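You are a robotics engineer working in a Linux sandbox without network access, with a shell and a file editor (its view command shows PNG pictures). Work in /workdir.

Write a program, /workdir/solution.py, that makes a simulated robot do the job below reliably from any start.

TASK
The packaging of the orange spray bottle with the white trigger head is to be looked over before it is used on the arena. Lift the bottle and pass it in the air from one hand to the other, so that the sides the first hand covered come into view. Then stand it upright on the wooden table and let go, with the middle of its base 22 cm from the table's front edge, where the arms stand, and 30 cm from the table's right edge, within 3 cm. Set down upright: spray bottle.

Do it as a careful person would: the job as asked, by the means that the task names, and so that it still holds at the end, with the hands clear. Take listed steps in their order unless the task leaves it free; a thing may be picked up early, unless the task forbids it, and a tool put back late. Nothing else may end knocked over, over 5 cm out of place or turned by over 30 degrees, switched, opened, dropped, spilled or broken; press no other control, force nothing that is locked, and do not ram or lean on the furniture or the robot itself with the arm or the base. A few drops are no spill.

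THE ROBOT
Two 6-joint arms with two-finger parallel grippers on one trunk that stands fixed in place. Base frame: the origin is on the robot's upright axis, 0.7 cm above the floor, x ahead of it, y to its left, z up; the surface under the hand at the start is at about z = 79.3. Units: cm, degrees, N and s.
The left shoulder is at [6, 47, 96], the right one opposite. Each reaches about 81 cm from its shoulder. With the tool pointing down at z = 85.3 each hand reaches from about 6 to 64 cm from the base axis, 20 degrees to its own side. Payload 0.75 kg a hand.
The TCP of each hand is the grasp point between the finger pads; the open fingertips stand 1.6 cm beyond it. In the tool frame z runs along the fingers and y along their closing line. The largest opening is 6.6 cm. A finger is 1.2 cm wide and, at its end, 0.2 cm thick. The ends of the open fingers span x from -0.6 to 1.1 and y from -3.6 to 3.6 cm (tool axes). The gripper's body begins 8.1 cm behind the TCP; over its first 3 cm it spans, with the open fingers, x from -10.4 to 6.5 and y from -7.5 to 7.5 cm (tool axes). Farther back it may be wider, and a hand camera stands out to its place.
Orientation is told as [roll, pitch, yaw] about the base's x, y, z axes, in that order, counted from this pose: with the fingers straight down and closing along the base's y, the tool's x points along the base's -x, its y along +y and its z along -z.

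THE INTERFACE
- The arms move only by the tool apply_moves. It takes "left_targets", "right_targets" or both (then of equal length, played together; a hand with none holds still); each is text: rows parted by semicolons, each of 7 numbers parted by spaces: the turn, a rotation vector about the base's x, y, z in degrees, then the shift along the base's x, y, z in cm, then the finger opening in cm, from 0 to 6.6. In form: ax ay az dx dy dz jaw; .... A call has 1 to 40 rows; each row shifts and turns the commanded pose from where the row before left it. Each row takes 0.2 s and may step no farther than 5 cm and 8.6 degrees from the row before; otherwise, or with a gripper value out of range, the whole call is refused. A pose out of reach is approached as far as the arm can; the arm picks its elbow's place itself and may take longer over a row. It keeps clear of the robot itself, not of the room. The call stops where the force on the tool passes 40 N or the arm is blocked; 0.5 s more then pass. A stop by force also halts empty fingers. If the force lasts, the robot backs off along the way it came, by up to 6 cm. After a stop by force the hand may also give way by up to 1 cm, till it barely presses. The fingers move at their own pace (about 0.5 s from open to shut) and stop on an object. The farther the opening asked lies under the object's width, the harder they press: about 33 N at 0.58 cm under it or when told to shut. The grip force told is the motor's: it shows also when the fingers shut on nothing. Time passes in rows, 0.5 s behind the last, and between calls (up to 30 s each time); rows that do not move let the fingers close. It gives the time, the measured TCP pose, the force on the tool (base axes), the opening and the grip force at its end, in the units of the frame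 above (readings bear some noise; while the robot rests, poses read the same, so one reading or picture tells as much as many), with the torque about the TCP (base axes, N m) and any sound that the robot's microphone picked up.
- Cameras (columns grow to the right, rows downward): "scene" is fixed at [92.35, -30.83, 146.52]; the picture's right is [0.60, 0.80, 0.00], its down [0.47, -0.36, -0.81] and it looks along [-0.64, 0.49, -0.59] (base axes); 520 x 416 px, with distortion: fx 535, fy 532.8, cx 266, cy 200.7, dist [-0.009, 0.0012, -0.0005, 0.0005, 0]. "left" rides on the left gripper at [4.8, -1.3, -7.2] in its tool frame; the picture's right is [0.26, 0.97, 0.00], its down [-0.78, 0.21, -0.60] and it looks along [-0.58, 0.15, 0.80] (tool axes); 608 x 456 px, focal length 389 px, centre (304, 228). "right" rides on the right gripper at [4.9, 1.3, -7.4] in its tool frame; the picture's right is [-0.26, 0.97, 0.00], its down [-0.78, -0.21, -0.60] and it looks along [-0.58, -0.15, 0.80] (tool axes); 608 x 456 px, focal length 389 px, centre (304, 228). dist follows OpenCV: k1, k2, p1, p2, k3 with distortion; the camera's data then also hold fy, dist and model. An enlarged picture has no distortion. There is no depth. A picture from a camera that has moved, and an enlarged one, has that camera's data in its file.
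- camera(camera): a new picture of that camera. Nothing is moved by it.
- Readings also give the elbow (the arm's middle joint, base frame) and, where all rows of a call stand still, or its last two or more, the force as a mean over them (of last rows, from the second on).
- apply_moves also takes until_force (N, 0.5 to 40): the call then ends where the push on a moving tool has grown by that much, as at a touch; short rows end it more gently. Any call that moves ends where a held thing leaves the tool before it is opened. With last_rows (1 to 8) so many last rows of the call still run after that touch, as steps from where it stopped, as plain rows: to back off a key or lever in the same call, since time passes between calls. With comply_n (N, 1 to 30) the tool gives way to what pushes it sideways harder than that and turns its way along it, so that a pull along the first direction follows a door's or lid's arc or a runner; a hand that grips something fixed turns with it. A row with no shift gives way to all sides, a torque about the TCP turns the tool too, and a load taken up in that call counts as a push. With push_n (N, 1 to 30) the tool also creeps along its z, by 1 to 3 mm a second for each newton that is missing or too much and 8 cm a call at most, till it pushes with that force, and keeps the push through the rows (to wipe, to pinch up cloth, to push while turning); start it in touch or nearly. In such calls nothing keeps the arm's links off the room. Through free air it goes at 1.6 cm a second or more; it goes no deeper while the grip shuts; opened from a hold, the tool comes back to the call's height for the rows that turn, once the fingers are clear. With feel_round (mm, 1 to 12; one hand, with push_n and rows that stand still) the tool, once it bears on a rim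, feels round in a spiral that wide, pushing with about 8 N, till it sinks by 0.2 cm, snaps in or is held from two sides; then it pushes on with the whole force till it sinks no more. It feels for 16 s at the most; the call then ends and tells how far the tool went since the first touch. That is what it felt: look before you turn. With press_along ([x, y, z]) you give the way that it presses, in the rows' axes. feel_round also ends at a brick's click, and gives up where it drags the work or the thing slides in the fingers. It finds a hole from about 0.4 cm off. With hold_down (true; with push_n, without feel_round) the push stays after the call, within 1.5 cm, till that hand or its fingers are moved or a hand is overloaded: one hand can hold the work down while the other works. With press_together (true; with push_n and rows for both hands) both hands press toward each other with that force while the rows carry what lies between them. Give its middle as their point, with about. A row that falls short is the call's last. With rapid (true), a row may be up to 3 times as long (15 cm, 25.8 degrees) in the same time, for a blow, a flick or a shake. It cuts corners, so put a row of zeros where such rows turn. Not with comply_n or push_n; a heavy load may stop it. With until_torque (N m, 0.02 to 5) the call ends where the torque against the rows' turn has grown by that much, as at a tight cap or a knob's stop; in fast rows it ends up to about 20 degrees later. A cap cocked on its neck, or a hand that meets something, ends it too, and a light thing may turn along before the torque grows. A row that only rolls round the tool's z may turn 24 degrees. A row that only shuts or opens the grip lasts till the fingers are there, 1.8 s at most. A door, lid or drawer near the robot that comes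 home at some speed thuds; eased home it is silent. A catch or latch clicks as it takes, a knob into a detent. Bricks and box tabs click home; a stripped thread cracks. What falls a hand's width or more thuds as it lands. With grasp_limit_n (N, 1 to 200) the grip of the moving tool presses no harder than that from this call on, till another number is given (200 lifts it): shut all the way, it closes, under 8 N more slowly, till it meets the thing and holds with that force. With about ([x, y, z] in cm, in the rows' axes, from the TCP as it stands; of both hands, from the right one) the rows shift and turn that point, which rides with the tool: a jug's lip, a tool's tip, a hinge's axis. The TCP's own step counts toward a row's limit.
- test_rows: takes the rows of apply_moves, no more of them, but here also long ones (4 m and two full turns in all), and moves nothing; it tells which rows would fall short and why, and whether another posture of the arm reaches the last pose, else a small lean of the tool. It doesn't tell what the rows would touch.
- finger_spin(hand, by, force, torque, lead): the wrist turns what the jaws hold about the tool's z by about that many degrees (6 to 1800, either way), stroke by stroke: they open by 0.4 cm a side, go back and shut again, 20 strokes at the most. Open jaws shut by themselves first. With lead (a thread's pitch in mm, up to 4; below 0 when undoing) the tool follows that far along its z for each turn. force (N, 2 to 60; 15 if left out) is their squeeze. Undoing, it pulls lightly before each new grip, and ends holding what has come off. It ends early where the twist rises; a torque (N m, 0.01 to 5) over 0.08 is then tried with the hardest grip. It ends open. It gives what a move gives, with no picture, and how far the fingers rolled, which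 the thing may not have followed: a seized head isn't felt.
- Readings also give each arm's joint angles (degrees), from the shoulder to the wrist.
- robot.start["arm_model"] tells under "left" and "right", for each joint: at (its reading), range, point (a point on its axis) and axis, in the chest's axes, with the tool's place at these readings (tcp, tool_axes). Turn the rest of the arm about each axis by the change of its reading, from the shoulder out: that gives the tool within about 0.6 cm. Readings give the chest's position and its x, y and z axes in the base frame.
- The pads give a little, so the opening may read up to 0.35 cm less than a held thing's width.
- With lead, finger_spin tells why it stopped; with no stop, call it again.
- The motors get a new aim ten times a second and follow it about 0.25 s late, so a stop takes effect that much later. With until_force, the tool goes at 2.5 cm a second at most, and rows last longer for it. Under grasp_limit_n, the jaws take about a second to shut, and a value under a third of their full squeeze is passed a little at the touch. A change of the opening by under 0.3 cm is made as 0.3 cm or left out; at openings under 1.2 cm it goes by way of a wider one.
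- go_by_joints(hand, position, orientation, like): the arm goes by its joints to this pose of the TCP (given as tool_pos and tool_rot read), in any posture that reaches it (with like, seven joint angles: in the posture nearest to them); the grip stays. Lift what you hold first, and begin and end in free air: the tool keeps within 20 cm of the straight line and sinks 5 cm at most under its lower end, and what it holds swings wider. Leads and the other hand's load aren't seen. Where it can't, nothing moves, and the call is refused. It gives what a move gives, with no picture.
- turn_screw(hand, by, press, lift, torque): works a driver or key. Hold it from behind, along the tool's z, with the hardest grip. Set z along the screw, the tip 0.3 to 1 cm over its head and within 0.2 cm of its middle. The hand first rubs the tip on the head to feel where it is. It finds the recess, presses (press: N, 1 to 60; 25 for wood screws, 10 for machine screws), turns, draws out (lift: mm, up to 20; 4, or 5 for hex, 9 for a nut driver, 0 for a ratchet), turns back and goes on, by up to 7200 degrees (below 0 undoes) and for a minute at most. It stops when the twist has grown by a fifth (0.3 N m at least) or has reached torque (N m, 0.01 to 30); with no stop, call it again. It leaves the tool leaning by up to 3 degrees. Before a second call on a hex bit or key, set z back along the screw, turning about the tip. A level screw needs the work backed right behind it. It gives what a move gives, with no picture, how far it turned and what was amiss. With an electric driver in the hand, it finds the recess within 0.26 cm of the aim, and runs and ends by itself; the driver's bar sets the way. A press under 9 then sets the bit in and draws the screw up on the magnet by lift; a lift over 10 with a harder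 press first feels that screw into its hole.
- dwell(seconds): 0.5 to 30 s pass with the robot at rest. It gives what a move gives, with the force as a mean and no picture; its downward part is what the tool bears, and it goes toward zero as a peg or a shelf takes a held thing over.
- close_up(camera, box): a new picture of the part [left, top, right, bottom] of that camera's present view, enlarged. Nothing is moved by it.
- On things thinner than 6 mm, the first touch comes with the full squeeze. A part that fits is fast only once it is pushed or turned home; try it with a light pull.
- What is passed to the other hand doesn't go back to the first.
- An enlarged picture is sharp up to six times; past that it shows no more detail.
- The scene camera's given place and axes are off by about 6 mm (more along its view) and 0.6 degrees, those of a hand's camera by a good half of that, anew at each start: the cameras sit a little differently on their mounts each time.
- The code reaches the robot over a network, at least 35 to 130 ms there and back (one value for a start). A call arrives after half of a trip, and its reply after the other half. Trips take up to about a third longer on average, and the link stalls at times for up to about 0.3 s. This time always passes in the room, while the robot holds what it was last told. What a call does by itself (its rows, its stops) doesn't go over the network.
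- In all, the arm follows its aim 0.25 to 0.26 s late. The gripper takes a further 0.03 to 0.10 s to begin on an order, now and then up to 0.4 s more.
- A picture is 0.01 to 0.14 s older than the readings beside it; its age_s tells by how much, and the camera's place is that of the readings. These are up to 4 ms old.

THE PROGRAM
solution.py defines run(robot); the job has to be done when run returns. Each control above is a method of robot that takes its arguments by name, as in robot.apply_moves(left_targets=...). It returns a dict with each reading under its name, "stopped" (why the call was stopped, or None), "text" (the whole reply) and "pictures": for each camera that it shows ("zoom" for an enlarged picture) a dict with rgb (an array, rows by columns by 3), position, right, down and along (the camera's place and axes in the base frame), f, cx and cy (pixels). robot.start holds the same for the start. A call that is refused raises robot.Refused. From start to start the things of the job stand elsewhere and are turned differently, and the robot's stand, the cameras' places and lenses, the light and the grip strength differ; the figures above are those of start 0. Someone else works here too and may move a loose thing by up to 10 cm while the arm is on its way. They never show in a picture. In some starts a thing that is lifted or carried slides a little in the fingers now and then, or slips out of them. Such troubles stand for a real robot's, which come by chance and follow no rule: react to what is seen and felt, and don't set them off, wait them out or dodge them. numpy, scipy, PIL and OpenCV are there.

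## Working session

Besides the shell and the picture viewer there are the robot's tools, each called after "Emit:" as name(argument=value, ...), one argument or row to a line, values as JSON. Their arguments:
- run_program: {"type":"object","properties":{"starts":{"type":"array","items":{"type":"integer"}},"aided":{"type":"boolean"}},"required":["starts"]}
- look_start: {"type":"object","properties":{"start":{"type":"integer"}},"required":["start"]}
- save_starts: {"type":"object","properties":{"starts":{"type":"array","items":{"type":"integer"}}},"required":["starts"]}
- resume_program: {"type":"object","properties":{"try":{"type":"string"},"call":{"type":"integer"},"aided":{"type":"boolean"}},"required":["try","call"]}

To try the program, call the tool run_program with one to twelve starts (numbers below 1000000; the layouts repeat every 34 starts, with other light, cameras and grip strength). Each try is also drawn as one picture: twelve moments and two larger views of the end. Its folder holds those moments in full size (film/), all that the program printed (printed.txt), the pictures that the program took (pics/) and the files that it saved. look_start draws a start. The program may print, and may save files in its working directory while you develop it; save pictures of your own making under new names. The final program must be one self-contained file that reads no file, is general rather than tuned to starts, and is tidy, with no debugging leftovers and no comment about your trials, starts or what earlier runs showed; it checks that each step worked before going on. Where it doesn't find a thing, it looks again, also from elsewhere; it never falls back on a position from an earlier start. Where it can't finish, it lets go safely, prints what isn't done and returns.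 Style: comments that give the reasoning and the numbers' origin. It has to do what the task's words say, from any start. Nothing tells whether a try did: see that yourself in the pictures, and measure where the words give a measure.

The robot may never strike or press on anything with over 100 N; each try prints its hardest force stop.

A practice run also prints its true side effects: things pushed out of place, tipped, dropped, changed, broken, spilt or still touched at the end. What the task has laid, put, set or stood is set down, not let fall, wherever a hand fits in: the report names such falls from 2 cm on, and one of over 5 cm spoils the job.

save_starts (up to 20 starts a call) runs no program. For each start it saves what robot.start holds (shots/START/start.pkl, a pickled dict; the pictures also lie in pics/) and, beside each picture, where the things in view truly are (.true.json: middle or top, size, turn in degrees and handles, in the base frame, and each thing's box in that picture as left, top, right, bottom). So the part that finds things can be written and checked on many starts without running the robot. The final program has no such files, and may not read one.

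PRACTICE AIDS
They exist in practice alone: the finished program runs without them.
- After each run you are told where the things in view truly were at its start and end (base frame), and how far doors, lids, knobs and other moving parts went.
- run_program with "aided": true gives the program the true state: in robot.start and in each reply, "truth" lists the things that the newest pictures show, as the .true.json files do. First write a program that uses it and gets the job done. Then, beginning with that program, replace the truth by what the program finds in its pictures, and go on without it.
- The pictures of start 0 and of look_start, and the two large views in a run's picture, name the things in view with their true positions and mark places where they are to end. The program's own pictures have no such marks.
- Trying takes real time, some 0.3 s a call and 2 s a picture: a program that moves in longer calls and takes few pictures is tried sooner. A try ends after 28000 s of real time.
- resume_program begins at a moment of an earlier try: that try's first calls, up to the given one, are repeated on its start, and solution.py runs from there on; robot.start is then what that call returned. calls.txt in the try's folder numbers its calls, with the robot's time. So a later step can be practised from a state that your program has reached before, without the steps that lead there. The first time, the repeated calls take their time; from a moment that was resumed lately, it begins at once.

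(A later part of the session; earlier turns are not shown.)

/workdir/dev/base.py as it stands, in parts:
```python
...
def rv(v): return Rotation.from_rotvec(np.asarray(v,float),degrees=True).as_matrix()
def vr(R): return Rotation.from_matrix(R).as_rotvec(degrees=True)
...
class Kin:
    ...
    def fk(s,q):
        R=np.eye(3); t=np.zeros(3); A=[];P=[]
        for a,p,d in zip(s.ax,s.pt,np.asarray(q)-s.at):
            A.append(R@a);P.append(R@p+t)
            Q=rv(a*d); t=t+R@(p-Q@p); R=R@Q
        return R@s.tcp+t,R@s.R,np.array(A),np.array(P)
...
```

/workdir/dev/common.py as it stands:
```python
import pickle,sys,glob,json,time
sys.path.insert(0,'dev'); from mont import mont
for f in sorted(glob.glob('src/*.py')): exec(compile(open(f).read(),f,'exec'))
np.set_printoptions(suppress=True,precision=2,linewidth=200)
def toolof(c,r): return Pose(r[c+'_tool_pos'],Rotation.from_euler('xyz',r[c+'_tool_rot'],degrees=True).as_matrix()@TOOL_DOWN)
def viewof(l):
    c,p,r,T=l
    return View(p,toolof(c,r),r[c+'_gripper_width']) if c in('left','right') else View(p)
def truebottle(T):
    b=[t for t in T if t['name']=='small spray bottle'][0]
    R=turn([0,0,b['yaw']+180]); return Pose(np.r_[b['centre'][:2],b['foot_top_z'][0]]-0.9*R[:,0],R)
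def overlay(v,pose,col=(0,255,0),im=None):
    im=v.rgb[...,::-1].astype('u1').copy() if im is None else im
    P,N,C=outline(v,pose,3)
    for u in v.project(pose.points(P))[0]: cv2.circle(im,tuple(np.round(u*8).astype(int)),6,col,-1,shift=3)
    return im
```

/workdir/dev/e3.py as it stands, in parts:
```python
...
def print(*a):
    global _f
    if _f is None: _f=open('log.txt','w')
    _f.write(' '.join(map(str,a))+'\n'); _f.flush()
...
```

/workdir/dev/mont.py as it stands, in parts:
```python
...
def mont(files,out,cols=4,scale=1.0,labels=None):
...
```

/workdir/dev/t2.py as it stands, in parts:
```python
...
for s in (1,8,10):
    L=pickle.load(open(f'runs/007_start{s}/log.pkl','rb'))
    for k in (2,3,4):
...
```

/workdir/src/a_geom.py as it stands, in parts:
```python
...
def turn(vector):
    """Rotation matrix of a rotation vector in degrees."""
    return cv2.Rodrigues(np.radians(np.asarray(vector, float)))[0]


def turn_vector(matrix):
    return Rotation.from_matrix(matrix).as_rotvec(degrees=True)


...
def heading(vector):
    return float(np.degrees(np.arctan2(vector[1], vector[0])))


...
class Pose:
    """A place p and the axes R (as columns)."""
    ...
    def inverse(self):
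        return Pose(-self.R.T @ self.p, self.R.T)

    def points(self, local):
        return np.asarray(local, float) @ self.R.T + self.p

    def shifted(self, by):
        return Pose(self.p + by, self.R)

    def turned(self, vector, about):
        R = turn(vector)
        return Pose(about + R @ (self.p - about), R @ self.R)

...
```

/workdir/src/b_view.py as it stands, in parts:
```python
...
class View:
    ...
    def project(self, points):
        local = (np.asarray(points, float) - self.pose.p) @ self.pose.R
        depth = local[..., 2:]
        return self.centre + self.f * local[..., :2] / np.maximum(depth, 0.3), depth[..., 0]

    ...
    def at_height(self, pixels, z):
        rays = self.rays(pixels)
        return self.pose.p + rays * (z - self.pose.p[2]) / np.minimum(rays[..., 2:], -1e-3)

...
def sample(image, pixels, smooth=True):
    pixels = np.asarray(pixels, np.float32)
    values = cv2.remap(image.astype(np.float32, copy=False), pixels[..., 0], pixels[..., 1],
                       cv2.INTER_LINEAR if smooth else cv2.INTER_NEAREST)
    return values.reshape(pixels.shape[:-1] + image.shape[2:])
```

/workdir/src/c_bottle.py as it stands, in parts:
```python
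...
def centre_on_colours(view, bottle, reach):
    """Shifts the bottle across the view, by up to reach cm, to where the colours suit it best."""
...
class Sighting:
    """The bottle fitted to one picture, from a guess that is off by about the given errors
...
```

View /workdir/dev/m1.png

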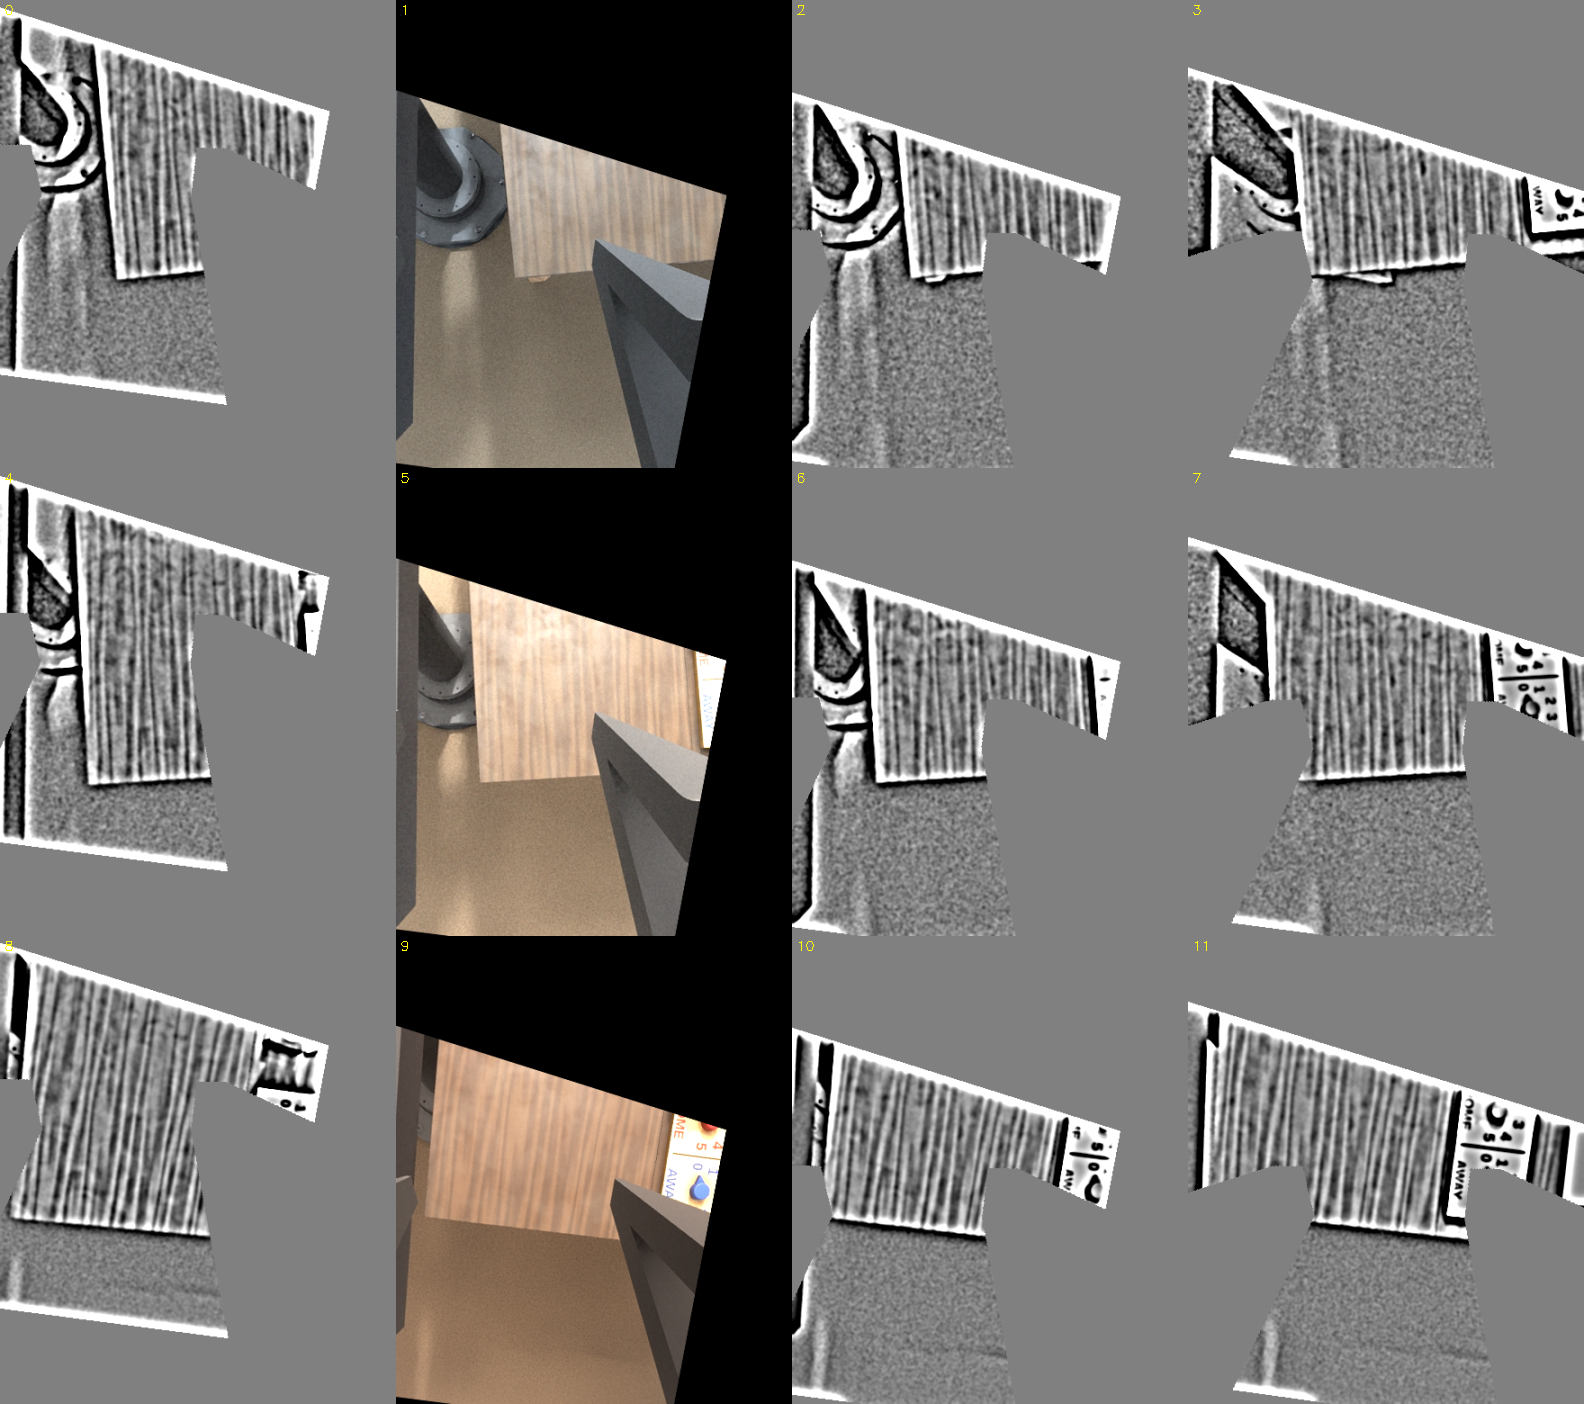

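```bash
cd /workdir; cat > src/d_table.py <<'E'
# ---------------------------------------------------------------- the table

CELL = 0.125     # cm per pixel of a plan view; a picture from 40 cm up has about 0.1


class Plan:
    """Pictures of a hand's camera, redrawn as seen from above on one grid."""

    def __init__(self, views, z):
        spots = np.array([view.pose.p[:2] for view in views])
        self.low = spots.min(0) - 24
        self.x, self.y = np.meshgrid(*(np.arange(a, b, CELL) for a, b in zip(self.low, spots.max(0) + 24)))
        self.colour, self.grain, self.seen = [], [], []
        for view in views:
            pixels = view.project(np.dstack([self.x, self.y, np.full_like(self.x, z)]))[0]
            colour = np.log(sample(view.rgb, pixels) + 10)
            seen = (sample(view.free, pixels) > 0.99).astype(np.float32)
            # The band from 0.15 to 0.75 cm keeps the grain and drops noise, shadows and gloss.
            fine, broad = (blur(colour.mean(2) * seen, size) / np.maximum(blur(seen, size), 1e-3)
                           for size in (0.15, 0.75))
            self.colour.append(colour)
            self.seen.append(seen)
            self.grain.append(np.clip(fine - broad, -0.1, 0.1) * seen)

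    def matches(self, reach):
        """Patches of 6 cm found in two views: (view, place, other view, place there)."""
        half, reach, found = int(3 / CELL), int(reach / CELL), []
        rim = half + reach
        whole = [cv2.erode(seen, np.ones((2 * half + 1,) * 2)) for seen in self.seen]
        for row in range(rim, self.x.shape[0] - rim, half):
            for column in range(rim, self.x.shape[1] - rim, half):
                views = [k for k in range(len(whole)) if whole[k][row, column]]
                for a, b in combinations(views, 2):
                    patch = self.grain[a][row - half:row + half + 1, column - half:column + half + 1]
                    field = self.grain[b][row - rim:row + rim + 1, column - rim:column + rim + 1]
                    score = cv2.matchTemplate(field, patch, cv2.TM_CCOEFF_NORMED)
                    j, i = np.unravel_index(score.argmax(), score.shape)
                    if score[j, i] > 0.7 and 0 < min(i, j) and max(i, j) < 2 * reach:
                        shift = np.array([i + summit(score[j, i - 1:i + 2]),
                                          j + summit(score[j - 1:j + 2, i])]) - reach
                        place = self.low + CELL * np.array([column, row])
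                        found.append((a, place, b, place + CELL * shift))
        return found


def blur(image, size):
    return cv2.GaussianBlur(image, (0, 0), size / CELL)


def summit(three):
    return 0.5 * (three[2] - three[0]) / max(2 * three[1] - three[0] - three[2], 1e-6)


def level_views(views, z):
    """Finds the table's height and how far the hand is truly turned from its readings.

    The views were taken with one orientation from several places. The grain falls on the same
    spot in all of them only with the right turn and height. The views' poses get corrected.
    Returns (turn vector, height), or None if too little grain was matched."""
    read = [view.pose for view in views]
    state = np.r_[0, 0, 0, z, np.zeros(6 * len(views))]

    def place_views(state):
        for view, pose, own in zip(views, read, state[4:].reshape(-1, 6)):
            view.pose = pose.turned(state[:3] + own[:3], view.tool.p).shifted(own[3:])

    # 6 degrees over the 15 cm between two views part their plans by up to 2.5 cm.
    for reach in (2.5, 0.8):
        found = Plan(views, state[3]).matches(reach)
        if len(found) < 40:
            return None
        owner = np.array([(a, b) for a, _, b, _ in found])
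        pixels = np.array([[views[k].project(np.r_[place, state[3]])[0] for k, place in ((a, p), (b, q))]
                           for a, p, b, q in found])

        def misfit(state):
            place_views(state)
            spots = np.zeros(pixels.shape)
            for k, view in enumerate(views):
                spots[owner == k] = view.at_height(pixels[owner == k], state[3])[:, :2]
            apart = (spots[:, 0] - spots[:, 1]).ravel() / 0.04
            # The errors change a little with posture: 0.3 degrees and 0.1 cm a view are allowed.
            own = state[4:].reshape(-1, 6) / ([0.3] * 3 + [0.1] * 3)
            return np.r_[np.sign(apart) * np.sqrt(np.log1p(apart ** 2)), own.ravel(),
                         state[:3] / 4, (state[3] - z) / 2]

        state = least_squares(misfit, state, max_nfev=25).x
        place_views(state)
    return state[:3], float(state[3])


class Table:
    """The top's front right corner as a pose: x runs away from the front edge, y from the right."""

    def __init__(self, corner):
        self.corner, self.z = corner, corner.p[2]

    def spot(self, from_front, from_right):
        return self.corner.points([from_front, from_right, 0])

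    def measure(self, point):
        """(from the front edge, from the right edge, above the top)"""
        return self.corner.inverse().points(point)


def find_table(views, z):
    """The table's corner in levelled views, or None if an edge doesn't show clearly."""
    plan = Plan(views, z)
    grain, count = np.array(plan.grain), np.sum(plan.seen, 0)
    # The floor is as brown as the top, but only at the top's height do the views agree.
    squares = (grain ** 2).sum(0)
    agreement = blur(grain.sum(0) ** 2 - squares, 0.6) / (blur(squares * (count - 1), 0.6) + 1e-9)
    vote = ((agreement - 0.5) * (count > 1))[::4, ::4].ravel()
    cells = np.column_stack([plan.x[::4, ::4].ravel(), plan.y[::4, ::4].ravel()])
    best = (0.0, None)
    for yaw in np.arange(-20.0, 20.1):
        local = cells @ turn([0, 0, yaw])[:2, :2]
        bins = [np.arange(a, b + 0.5, 0.5) for a, b in zip(local.min(0), local.max(0))]
        votes = np.histogram2d(*local.T, bins=bins, weights=vote)[0]
        inside = votes[::-1, ::-1].cumsum(0).cumsum(1)[::-1, ::-1]
        i, j = np.unravel_index(inside.argmax(), inside.shape)
        if inside[i, j] > best[0]:
            best = (inside[i, j], Pose(turn([0, 0, yaw]) @ [bins[0][i], bins[1][j], z], turn([0, 0, yaw])))
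    if best[1] is None:
        return None

    # That outline is good to 2 cm. Near it, each edge is the sharpest straight step in colour.
    colour = sum(c * s[..., None] for c, s in zip(plan.colour, plan.seen)) / np.maximum(count, 1)[..., None]
    offsets, along = np.arange(-3, 4, CELL), np.arange(3, 34, 0.25)

    def edge(corner, axis):
        places = (corner.p[:2] + offsets[:, None, None] * corner.R[:2, axis]
                  + along[None, :, None] * corner.R[:2, 1 - axis] - plan.low) / CELL
        strip, seen = sample(colour, places), sample(count, places) > 0.99
        seen = seen[3:] & seen[:-3]
        steps = np.minimum(np.linalg.norm(strip[3:] - strip[:-3], axis=2), 0.4) * seen
        strength = steps.sum(1) / np.maximum(seen.sum(1), 48)      # 12 cm of it must be in view
        return strength.max(), offsets[strength.argmax()] + 1.5 * CELL

    corners = [best[1].turned([0, 0, yaw], best[1].p) for yaw in np.arange(-5, 5.1, 0.25)]
    edges = np.array([[edge(corner, 0), edge(corner, 1)] for corner in corners])
    k = edges[:, :, 0].sum(1).argmax()
    find_table.info = (edges[k], agreement, colour)
    if edges[k, :, 0].min() < 0.18:      # the grain's own lines reach about 0.12
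        return None
    return Table(Pose(corners[k].points([*edges[k, :, 1], 0]), corners[k].R))


E
sed -i '1i from itertools import combinations\n' src/a_geom.py
cat >> dev/common.py <<'E'
def truegoal(start):
    # goal relative to the dials/trophy is fixed; use the strip plus a finer yaw from far-apart things
    s=start%34
    T={t['name']:t for k in (s,s+34) if k<40 for t in json.load(open(f'shots/{k}/pics/000_scene.true.json'))['things']}
    if 'trophy cup' in T and 'table front strip' in T:
        d=np.array(T['trophy cup']['centre'][:2])-T['table front strip']['top'][:2]
        yaw=heading(d)-heading([20.2,-44.9])
    else: yaw=T['small spray bottle']['yaw']+90
    R=turn([0,0,yaw])
    if 'table front strip' in T: return np.array(T['table front strip']['top'][:2])+R[:2,:2]@[8.2,-45],yaw
    if 'trophy cup' in T: return np.array(T['trophy cup']['centre'][:2])+R[:2,:2]@[-12,-.1],yaw
    return np.array([np.nan,np.nan]),yaw
E
cat > dev/t3.py <<'E'
exec(open('dev/common.py').read())
ims=[]
for d in sorted(glob.glob('runs/007_*')):
    L=pickle.load(open(d+'/log.pkl','rb')); s=int(d.split('start')[1]); g,yaw=truegoal(s); z=truebottle(L[0][3]).p[2]
    for sel in ([1,2,3,4,5],[1,2,3,4,5,6]):
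        V=[viewof(L[k]) for k in sel]; t=time.time()
        r=level_views(V,80.)
        T=find_table(V,r[1])
        print(s,r[0],'dz %.2f'%(r[1]-z),T and T.spot(22,30)[:2]-g,T and '%.1f'%(heading(T.corner.R[:,0])-yaw),find_table.info[0].ravel(),'%.1fs'%(time.time()-t))
    ims.append(cv2.applyColorMap(np.clip(find_table.info[1]*255,0,255).astype('u1'),cv2.COLORMAP_TURBO))
mont(ims,'dev/m1.png',6,0.6)
E
python3 dev/t3.py
```

```text
0 [0.81 0.98 1.13] dz 0.04 [-0.38  0.27] -0.4 [0.4  2.19 0.39 0.81] 1.3s
0 [0.9  0.86 0.99] dz -0.03 [-0.27  0.24] -0.4 [0.39 2.31 0.39 0.81] 1.7s
1 [ 0.02 -1.85  1.23] dz 0.80 [-0.15 -0.09] -1.1 [ 0.25  1.44  0.27 -0.19] 1.3s
1 [ 0.02 -1.8   1.13] dz 0.50 [-0.2  -0.07] -1.1 [0.26 1.44 0.28 0.31] 1.7s
10 [-4.93 -4.13  7.08] dz 1.42 [-0.15  0.25] 1.1 [ 0.32 -0.94  0.39  3.06] 1.3s
10 [-4.82 -4.17  7.45] dz 1.42 [-0.01  0.35] 0.9 [ 0.33 -0.94  0.39  2.81] 1.6s
12 [-1.25 -4.4   4.89] dz 1.27 [-0.11  0.63] -0.2 [0.31 1.06 0.34 0.44] 1.3s
12 [-1.24 -4.36  4.98] dz 1.10 [-0.08  0.58] -0.2 [0.3  1.56 0.33 0.31] 1.7s
13 [-0.17 -2.09 -0.1 ] dz 1.26 [-0.95  0.39] 0.5 [0.32 0.06 0.38 1.69] 1.3s
13 [-0.29 -2.2  -0.21] dz 0.96 [-0.8   0.14] -0.0 [0.32 0.44 0.37 2.06] 1.7s
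15 [-5.79 -0.59  2.8 ] dz 2.10 [-1.52  1.36] 2.6 [ 0.33  1.81  0.37 -0.06] 1.3s
15 [-5.64 -0.73  3.11] dz 2.23 [-1.25  1.48] 2.6 [ 0.35  2.06  0.37 -0.44] 1.7s
22 [ 0.7  -2.95  3.02] dz 0.20 [-0.47  0.16] -0.7 [ 0.3  -0.94  0.36  2.44] 1.3s
22 [ 0.7  -3.09  3.11] dz 0.17 [-0.56  0.25] -0.2 [ 0.29 -1.19  0.36  2.31] 1.6s
3 [ 4.19 -2.25 -2.81] dz -0.12 [0.26 0.08] -0.7 [0.36 0.56 0.4  1.94] 1.2s
3 [ 4.11 -2.24 -3.18] dz -0.29 [ 0.18 -0.02] -1.0 [0.36 0.94 0.4  1.94] 1.7s
32 [ 0.08 -0.89 -1.48] dz -0.38 [-0.35  0.2 ] -0.2 [0.29 1.44 0.33 0.81] 1.3s
32 [ 0.02 -0.84 -1.41] dz -0.42 [-0.44  0.19] 0.1 [0.27 0.94 0.32 1.06] 1.6s
4 [-0.98 -1.22 -2.07] dz 1.09 [-0.05  0.6 ] 0.6 [0.4  1.81 0.39 0.94] 1.3s
4 [-1.01 -1.39 -2.1 ] dz 0.93 [0.28 0.42] -0.9 [0.31 2.06 0.3  0.81] 1.7s
6 [-0.57 -0.33  0.89] dz 0.62 [-0.02  0.06] -0.1 [0.33 2.31 0.35 0.19] 1.3s
6 [-0.6  -0.38  0.99] dz 0.54 [-0.07  0.01] 0.2 [0.33 2.44 0.33 0.06] 1.5s
8 [ 2.5  -0.61 -1.12] dz 0.27 [-0.28  0.04] -0.5 [0.4  1.94 0.4  0.94] 1.2s
8 [ 2.47 -0.68 -1.37] dz 0.11 [-0.16 -0.07] -1.0 [0.4  1.81 0.4  1.06] 1.7s
```

```bash
cd /workdir; cat > dev/t4.py <<'E'
exec(open('dev/common.py').read())
src=open('src/d_table.py').read()
o=src[src.index('def level_views'):src.index('class Table')]
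o=o.replace('def level_views(views, z)','def lv(views,z,sr,sp)').replace('[0.3] * 3 + [0.1] * 3','[sr]*3+[sp]*3').replace('(2.5, 0.8)','(2.5,1.5,0.6)').replace('return state[:3], float(state[3])','return state,len(found),np.median(abs(misfit(state)[:2*len(found)]))*.04').replace('max_nfev=25','max_nfev=60')
exec(o)
for s in (15,10,12,0):
    L=pickle.load(open(f'runs/007_start{s}/log.pkl','rb')); g,yaw=truegoal(s); z=truebottle(L[0][3]).p[2]
    for sr,sp in ((0.3,0.1),(2,0.1)):
        V=[viewof(L[k]) for k in range(1,7)]
        st,n,m=lv(V,80.,sr,sp); T=find_table(V,st[3])
        print(s,sr,n,'%.3f'%m,'dz %.2f'%(st[3]-z),T.spot(22,30)[:2]-g,'%.1f'%(heading(T.corner.R[:,0])-yaw))
    for v,own,k in zip(V,st[4:].reshape(-1,6),range(1,7)): print('    ',v.tool.p,st[:3]+own[:3],own[3:],np.round(L[k][2]['right_joint angles']))
E
python3 dev/t4.py
```

```text
15 0.3 195 0.019 dz 2.21 [-1.4   1.68] 3.4
15 2 191 0.013 dz 1.91 [-0.3   0.81] 0.1
     [ 34.35 -15.7  110.57] [-5.11 -3.19  0.32] [ 0.1   0.01 -0.02] [ 36.  -1.   0.  89.  27.  74. 123.]
     [ 34.35 -28.01 111.15] [-6.39 -1.43  0.32] [ 0.03 -0.08  0.  ] [ 16. -12.   0. 100.  32.  83. 106.]
     [ 34.13 -40.07 110.99] [-7.04  1.75  0.04] [-0.02 -0.03 -0.04] [ -8. -14.   0. 102.  34.  96.  85.]
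     [ 45.93 -40.18 111.36] [-6.13  1.48 -0.2 ] [ 0.06  0.05 -0.04] [-6.  8.  0. 76. 34. 98. 89.]
     [ 45.93 -28.21 111.35] [-5.83 -0.7  -0.23] [-0.06  0.02  0.07] [ 11.  10.   0.  74.  33.  89. 103.]
     [ 37.96 -34.1   99.87] [-6.8   1.09  2.77] [-0.11  0.01  0.03] [  3.  -4.   0. 113.  35.  73.  83.]
10 0.3 403 0.008 dz 1.50 [-0.01  0.33] 1.1
10 2 399 0.007 dz 1.36 [-0.16  0.24] 0.4
     [ 34.4  -15.79 110.65] [-4.14 -6.05  6.38] [0.11 0.   0.16] [ 36.  -2.   0.  89.  28.  74. 122.]
     [ 34.37 -27.76 111.  ] [-4.96 -4.49  6.41] [ 0.15 -0.14  0.01] [ 16. -12.   0. 100.  33.  83. 105.]
     [ 34.26 -40.06 111.14] [-5.32 -2.18  6.33] [ 0.01 -0.11 -0.02] [ -9. -14.   0. 102.  34.  97.  85.]
     [ 45.81 -40.11 111.43] [-5.2  -2.48  6.  ] [ 0.02  0.1  -0.12] [-6.  8.  0. 76. 34. 98. 88.]
     [ 45.88 -28.14 111.45] [-5.02 -4.13  5.92] [-0.01  0.11 -0.03] [ 11.   9.   0.  74.  34.  89. 103.]
     [ 38.15 -34.07 100.09] [-4.95 -3.23  8.12] [-0.28  0.03  0.  ] [  3.  -4.   0. 112.  36.  73.  82.]
12 0.3 198 0.011 dz 1.05 [-0.21  0.69] -0.2
12 2 197 0.011 dz 0.87 [-0.26  0.55] -0.2
     [ 34.3  -15.71 110.61] [-0.94 -4.17  5.62] [ 0.03  0.07 -0.01] [ 36.  -2.   0.  89.  27.  74. 123.]
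     [ 34.42 -27.87 111.14] [-1.26 -4.7   5.46] [-0.01 -0.06 -0.03] [ 16. -12.   0. 100.  32.  83. 105.]
     [ 34.19 -40.1  111.29] [-1.94 -4.65  5.58] [ 0.05  0.03 -0.1 ] [ -9. -14.   0. 102.  34.  97.  85.]
     [ 45.69 -40.22 111.53] [-1.19 -4.56  5.38] [-0.02  0.03  0.  ] [-6.  8.  0. 76. 34. 98. 89.]
     [ 45.73 -28.24 111.5 ] [-0.93 -4.37  5.26] [-0.02  0.01  0.06] [ 11.   9.   0.  74.  33.  89. 103.]
     [ 37.98 -34.07 100.01] [-1.72 -4.86  5.91] [-0.03 -0.07  0.08] [  3.  -4.   0. 113.  35.  73.  83.]
0 0.3 360 0.010 dz -0.08 [-0.4   0.27] -0.4
0 2 351 0.010 dz 0.08 [-0.25  0.28] -0.4
     [ 34.67 -15.8  110.44] [0.18 1.01 1.11] [ 0.04 -0.07 -0.08] [ 35.  -1.   0.  89.  28.  74. 122.]
     [ 34.62 -27.71 110.81] [0.68 0.89 1.19] [-0.01  0.05 -0.01] [ 16. -11.   0. 100.  32.  83. 105.]
     [ 34.32 -40.04 111.05] [1.54 0.8  1.25] [ 0.03 -0.1  -0.03] [ -8. -13.   0. 101.  34.  97.  85.]
     [ 45.83 -40.22 111.1 ] [0.99 0.71 1.26] [-0.03  0.02  0.01] [-6.  8.  0. 76. 34. 98. 88.]
     [ 45.94 -28.12 111.07] [0.5  0.85 1.23] [ 0.03  0.02 -0.  ] [ 11.  10.   0.  74.  33.  89. 103.]
     [ 38.04 -33.88  99.95] [1.54 0.39 0.88] [-0.06  0.09  0.11] [  4.  -4.   0. 112.  35.  73.  83.]
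```

```bash
cd /workdir; cat > dev/t5.py <<'E'
exec(open('dev/common.py').read())
np.set_printoptions(precision=1)
for d in sorted(glob.glob('runs/007_*')):
    L=pickle.load(open(d+'/log.pkl','rb')); o='%3s'%d.split('start')[1]
    for k in (9,10,12,13):
        v=viewof(L[k]); g=truebottle(L[k][3])
        s=Sighting(v,g,3,6,centre_on_colours(v,g,5))
        t=g@s.pose.inverse()@v.tool
        o+=' | %s %.2f %s %s'%(L[k][0][0],s.match,t.p-v.tool.p,turn_vector(t.R@v.tool.R.T))
    print(o)
E
python3 dev/t5.py
```

```text
  0 | r 0.77 [ 0.3  1.1 -0.2] [ 0.4 -0.4  1.9] | r 0.76 [ 0.3  0.5 -0. ] [ 1.1 -0.3  2. ] | l 0.91 [-0.3 -0.6 -0.8] [4.1 0.8 2.7] | l 0.91 [-0.4 -0.2 -0.6] [3.5 0.3 2.2]
  1 | r 0.82 [ 0.2  0.5 -0.2] [ 0.  -2.  -0.1] | r 0.90 [ 0.5  0.5 -0.2] [ 0.  -1.9  0.7] | l 0.90 [ 0.1 -0.6 -1.2] [ 1.4 -0.   0.8] | l 0.87 [-0.1 -0.3 -0.9] [ 1.3 -0.2  0.8]
 10 | r 0.68 [-2.5  1.5 -2. ] [-2.5 -8.5  3.6] | r 0.85 [-2.3  1.8 -1.5] [-3.  -8.8  4.6] | l 0.92 [ 0.1 -0.3  0. ] [-1.9  0.3  0.6] | l 0.91 [0.1 0.  0.1] [-2.1  0.7  0.9]
 12 | r 0.70 [-0.3  0.4 -1.3] [-1.6 -6.   0.5] | r 0.91 [-0.   0.5 -1.2] [-2.1 -6.   1.3] | l 0.94 [-0.5 -1.3 -1.3] [ 1.3  1.8 -1.3] | l 0.87 [-0.6 -1.  -1. ] [ 0.9  1.7 -1.4]
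 13 | r 0.61 [ 0.   0.8 -0.5] [-1.9 -1.8 -1.7] | r 0.42 [ 0.  -2.5 -0.8] [-1.  -1.8  0.9] | l 0.92 [-0.2 -0.6 -0.6] [1.7 1.3 0.1] | l 0.90 [-0.2 -0.3 -0.4] [1.2 1.2 0. ]
 15 | r 0.66 [-2.3  0.8 -2.8] [-3.  -1.7  4.2] | r 0.50 [-3.   0.9 -1.7] [-2.8 -1.8  1.7] | l 0.95 [ 0.1 -0.6 -0.3] [-1.   1.6 -0.6] | l 0.89 [ 0.2 -0.4  0. ] [ 0.6  1.8 -0.6]
 22 | r 0.76 [ 0.1  0.3 -0.2] [ 0.4 -4.9 -0.1] | r 0.87 [ 0.3  0.3 -0. ] [ 0.  -4.8  0.3] | l 0.95 [ 0.1 -0.   0.2] [-2.3  0.1  0.3] | l 0.91 [0.2 0.3 0.3] [-2.4  0.4  0.8]
  3 | r 0.87 [ 1.  -0.2  1.1] [ 2.1 -0.5 -4.9] | r 0.87 [ 1.2 -0.6  1. ] [ 2.3 -0.  -5.2] | l 0.93 [0.2 0.1 1.1] [-3.8  2.3  2.5] | l 0.97 [0.3 0.4 1.3] [-3.8  2.6  3.1]
 32 | r 0.76 [0.1 0.1 0.2] [-0.9  0.6 -1.2] | r 0.73 [ 0.1 -0.1  0.2] [-0.7  0.5 -1.1] | l 0.88 [-0.6 -0.4 -1.1] [ 2.2  1.  -0.7] | l 0.78 [-0.6 -0.  -1. ] [ 1.5  0.9 -0.8]
  4 | r 0.84 [-0.9  0.4 -1. ] [-3.6  0.1 -2.4] | r 0.80 [-0.8  0.1 -1.3] [-3.5 -0.  -1.2] | l 0.93 [-0.2 -0.4 -1.3] [ 1.3 -0.1  0.3] | l 0.91 [-0.2 -0.2 -1.1] [ 1.7 -0.1  0.4]
  6 | r 0.73 [-0.4  0.9 -0.5] [-0.2 -0.8  0.4] | r 0.76 [-0.4  0.9 -0.3] [-0.5 -0.7  0.1] | l 0.88 [-0.2 -0.9 -1. ] [0.6 0.4 1.1] | l 0.90 [-0.3 -0.6 -0.7] [0.  0.5 1.1]
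  8 | r 0.72 [0.7 0.5 0.3] [ 0.5  0.5 -1.9] | r 0.78 [0.8 0.2 0.2] [ 0.7  0.6 -2. ] | l 0.93 [ 0.3 -0.3 -0.6] [ 0.9 -0.8  1.8] | l 0.92 [ 0.2 -0.1 -0.5] [ 0.6 -0.8  1.8]
```

```bash
cd /workdir; cat > dev/t6.py <<'E'
exec(open('dev/t4.py').read().split('for s in (15')[0])
D={}
for d in sorted(glob.glob('runs/007_*')):
    L=pickle.load(open(d+'/log.pkl','rb')); s=int(d.split('start')[1]); g,yaw=truegoal(s); b=truebottle(L[0][3])
    V=[viewof(L[k]) for k in range(1,7)]
    st,n,m=lv(V,80.,2,.1); T=find_table(V,st[3])
    W=Pose([*g,b.p[2]],turn([0,0,yaw]))@Pose(T.spot(22,30),T.corner.R).inverse()
    o=[]
    for v,k in zip(V,range(1,7)):
        t=W@v.pose@viewof(L[k]).pose.inverse()@v.tool
        o.append((L[k][2]['right_joint angles'],t.p-v.tool.p,turn_vector(t.R@v.tool.R.T),1))
    for k in (8,9,10):
        v=viewof(L[k]); S=Sighting(v,b,3,6,centre_on_colours(v,b,5)); t=b@S.pose.inverse()@v.tool
        if S.match>.6 and S.edges>80: o.append((L[k][2]['right_joint angles'],t.p-v.tool.p,turn_vector(t.R@v.tool.R.T),.5))
    D[s]=o
pickle.dump(D,open('dev/errs.pkl','wb'))
E
python3 dev/t6.py
cat > dev/t7.py <<'E'
exec(open('dev/base.py').read())
from scipy.optimize import least_squares
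np.set_printoptions(suppress=True,precision=1,linewidth=200)
D=pickle.load(open('dev/errs.pkl','rb'))
for s,o in D.items():
    d=pickle.load(open(f'shots/{s}/start.pkl','rb')); K=Kin(d['arm_model']['right'],np.array(d['chest position']))
    out='%2d'%s
    for mode in ('none','world','link1','tool'):
        def f(x):
            r=[]
            for q,dp,dr,w in o:
                q=np.array(q)[[0,1,3,4,5,6]]; p0,R0=K.fk(q)[:2]; p,R=K.fk(q+x[:6])[:2]
                c={'none':0*x[6:],'world':x[6:],'link1':rv([0,0,q[0]])@x[6:],'tool':R@x[6:]}[mode]
                r+=[w*(p+c-p0-dp)/.3,w*(vr(R@R0.T)-dr)/.5]
            return np.r_[np.concatenate(r),x/4]
        r=least_squares(f,np.zeros(9)); out+=f' {mode} {2*r.cost:.0f}'
        if mode=='world': keep=r.x, K.fk(K.at+r.x[:6])[0]-K.tcp
    print(out,*keep)
E
python3 dev/t7.py
```

```text
 0 none 25 world 17 link1 17 tool 10 [ 0.4  0.7 -0.9  0.9  1.5 -0.5  0.6 -0.7 -0.3] [-0.4  0.4  0. ]
 1 none 17 world 4 link1 10 tool 4 [ 1.  -0.2  0.2 -0.1 -0.5 -2.   1.1 -0.6 -0.4] [-0.7  0.5  0.1]
10 none 18 world 12 link1 12 tool 12 [ 1.8  0.4 -0.8 -5.3  0.1 -5.  -0.   0.2 -0.7] [0.5 0.  0.2]
12 none 32 world 20 link1 21 tool 21 [ 1.1 -0.2  0.8 -1.3 -1.7 -6.4  0.3 -0.8 -0.3] [-0.2  0.5 -0.3]
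13 none 16 world 9 link1 11 tool 8 [ 0.  -0.6  0.2 -0.9 -1.7 -0.7  0.4  0.4 -0.8] [0.5 0.1 0.3]
15 none 28 world 18 link1 20 tool 20 [ 2.3 -0.  -0.6 -6.6  0.3  2.4  0.5 -0.2 -1.2] [ 0.5 -0.2  0.4]
22 none 25 world 21 link1 22 tool 20 [-0.1  0.3 -0.9  0.6 -0.2 -4.2  0.2 -0.3 -0.5] [0.3 0.4 0.3]
 3 none 26 world 20 link1 19 tool 13 [-1.3 -1.   0.2  3.8 -2.1  0.  -0.2 -0.2 -0.7] [-0.   0.6  0.6]
32 none 7 world 5 link1 5 tool 5 [ 0.2 -0.5  0.2 -0.1 -1.5  1.1  0.1 -0.4  0.2] [0.1 0.3 0.2]
 4 none 54 world 43 link1 48 tool 42 [ 0.8  0.1  0.5 -1.3 -2.8  0.9 -0.6 -0.6 -0.3] [ 0.4  0.7 -0.3]
 6 none 12 world 10 link1 10 tool 6 [ 0.2 -0.2  0.3 -0.5 -0.  -0.8  0.1  0.2 -0.4] [-0.  -0.1 -0. ]
 8 none 26 world 15 link1 15 tool 13 [-0.3  0.2 -0.6  2.3 -0.5 -0.2  0.1 -0.6 -0.7] [-0.2  0.7  0.2]
```

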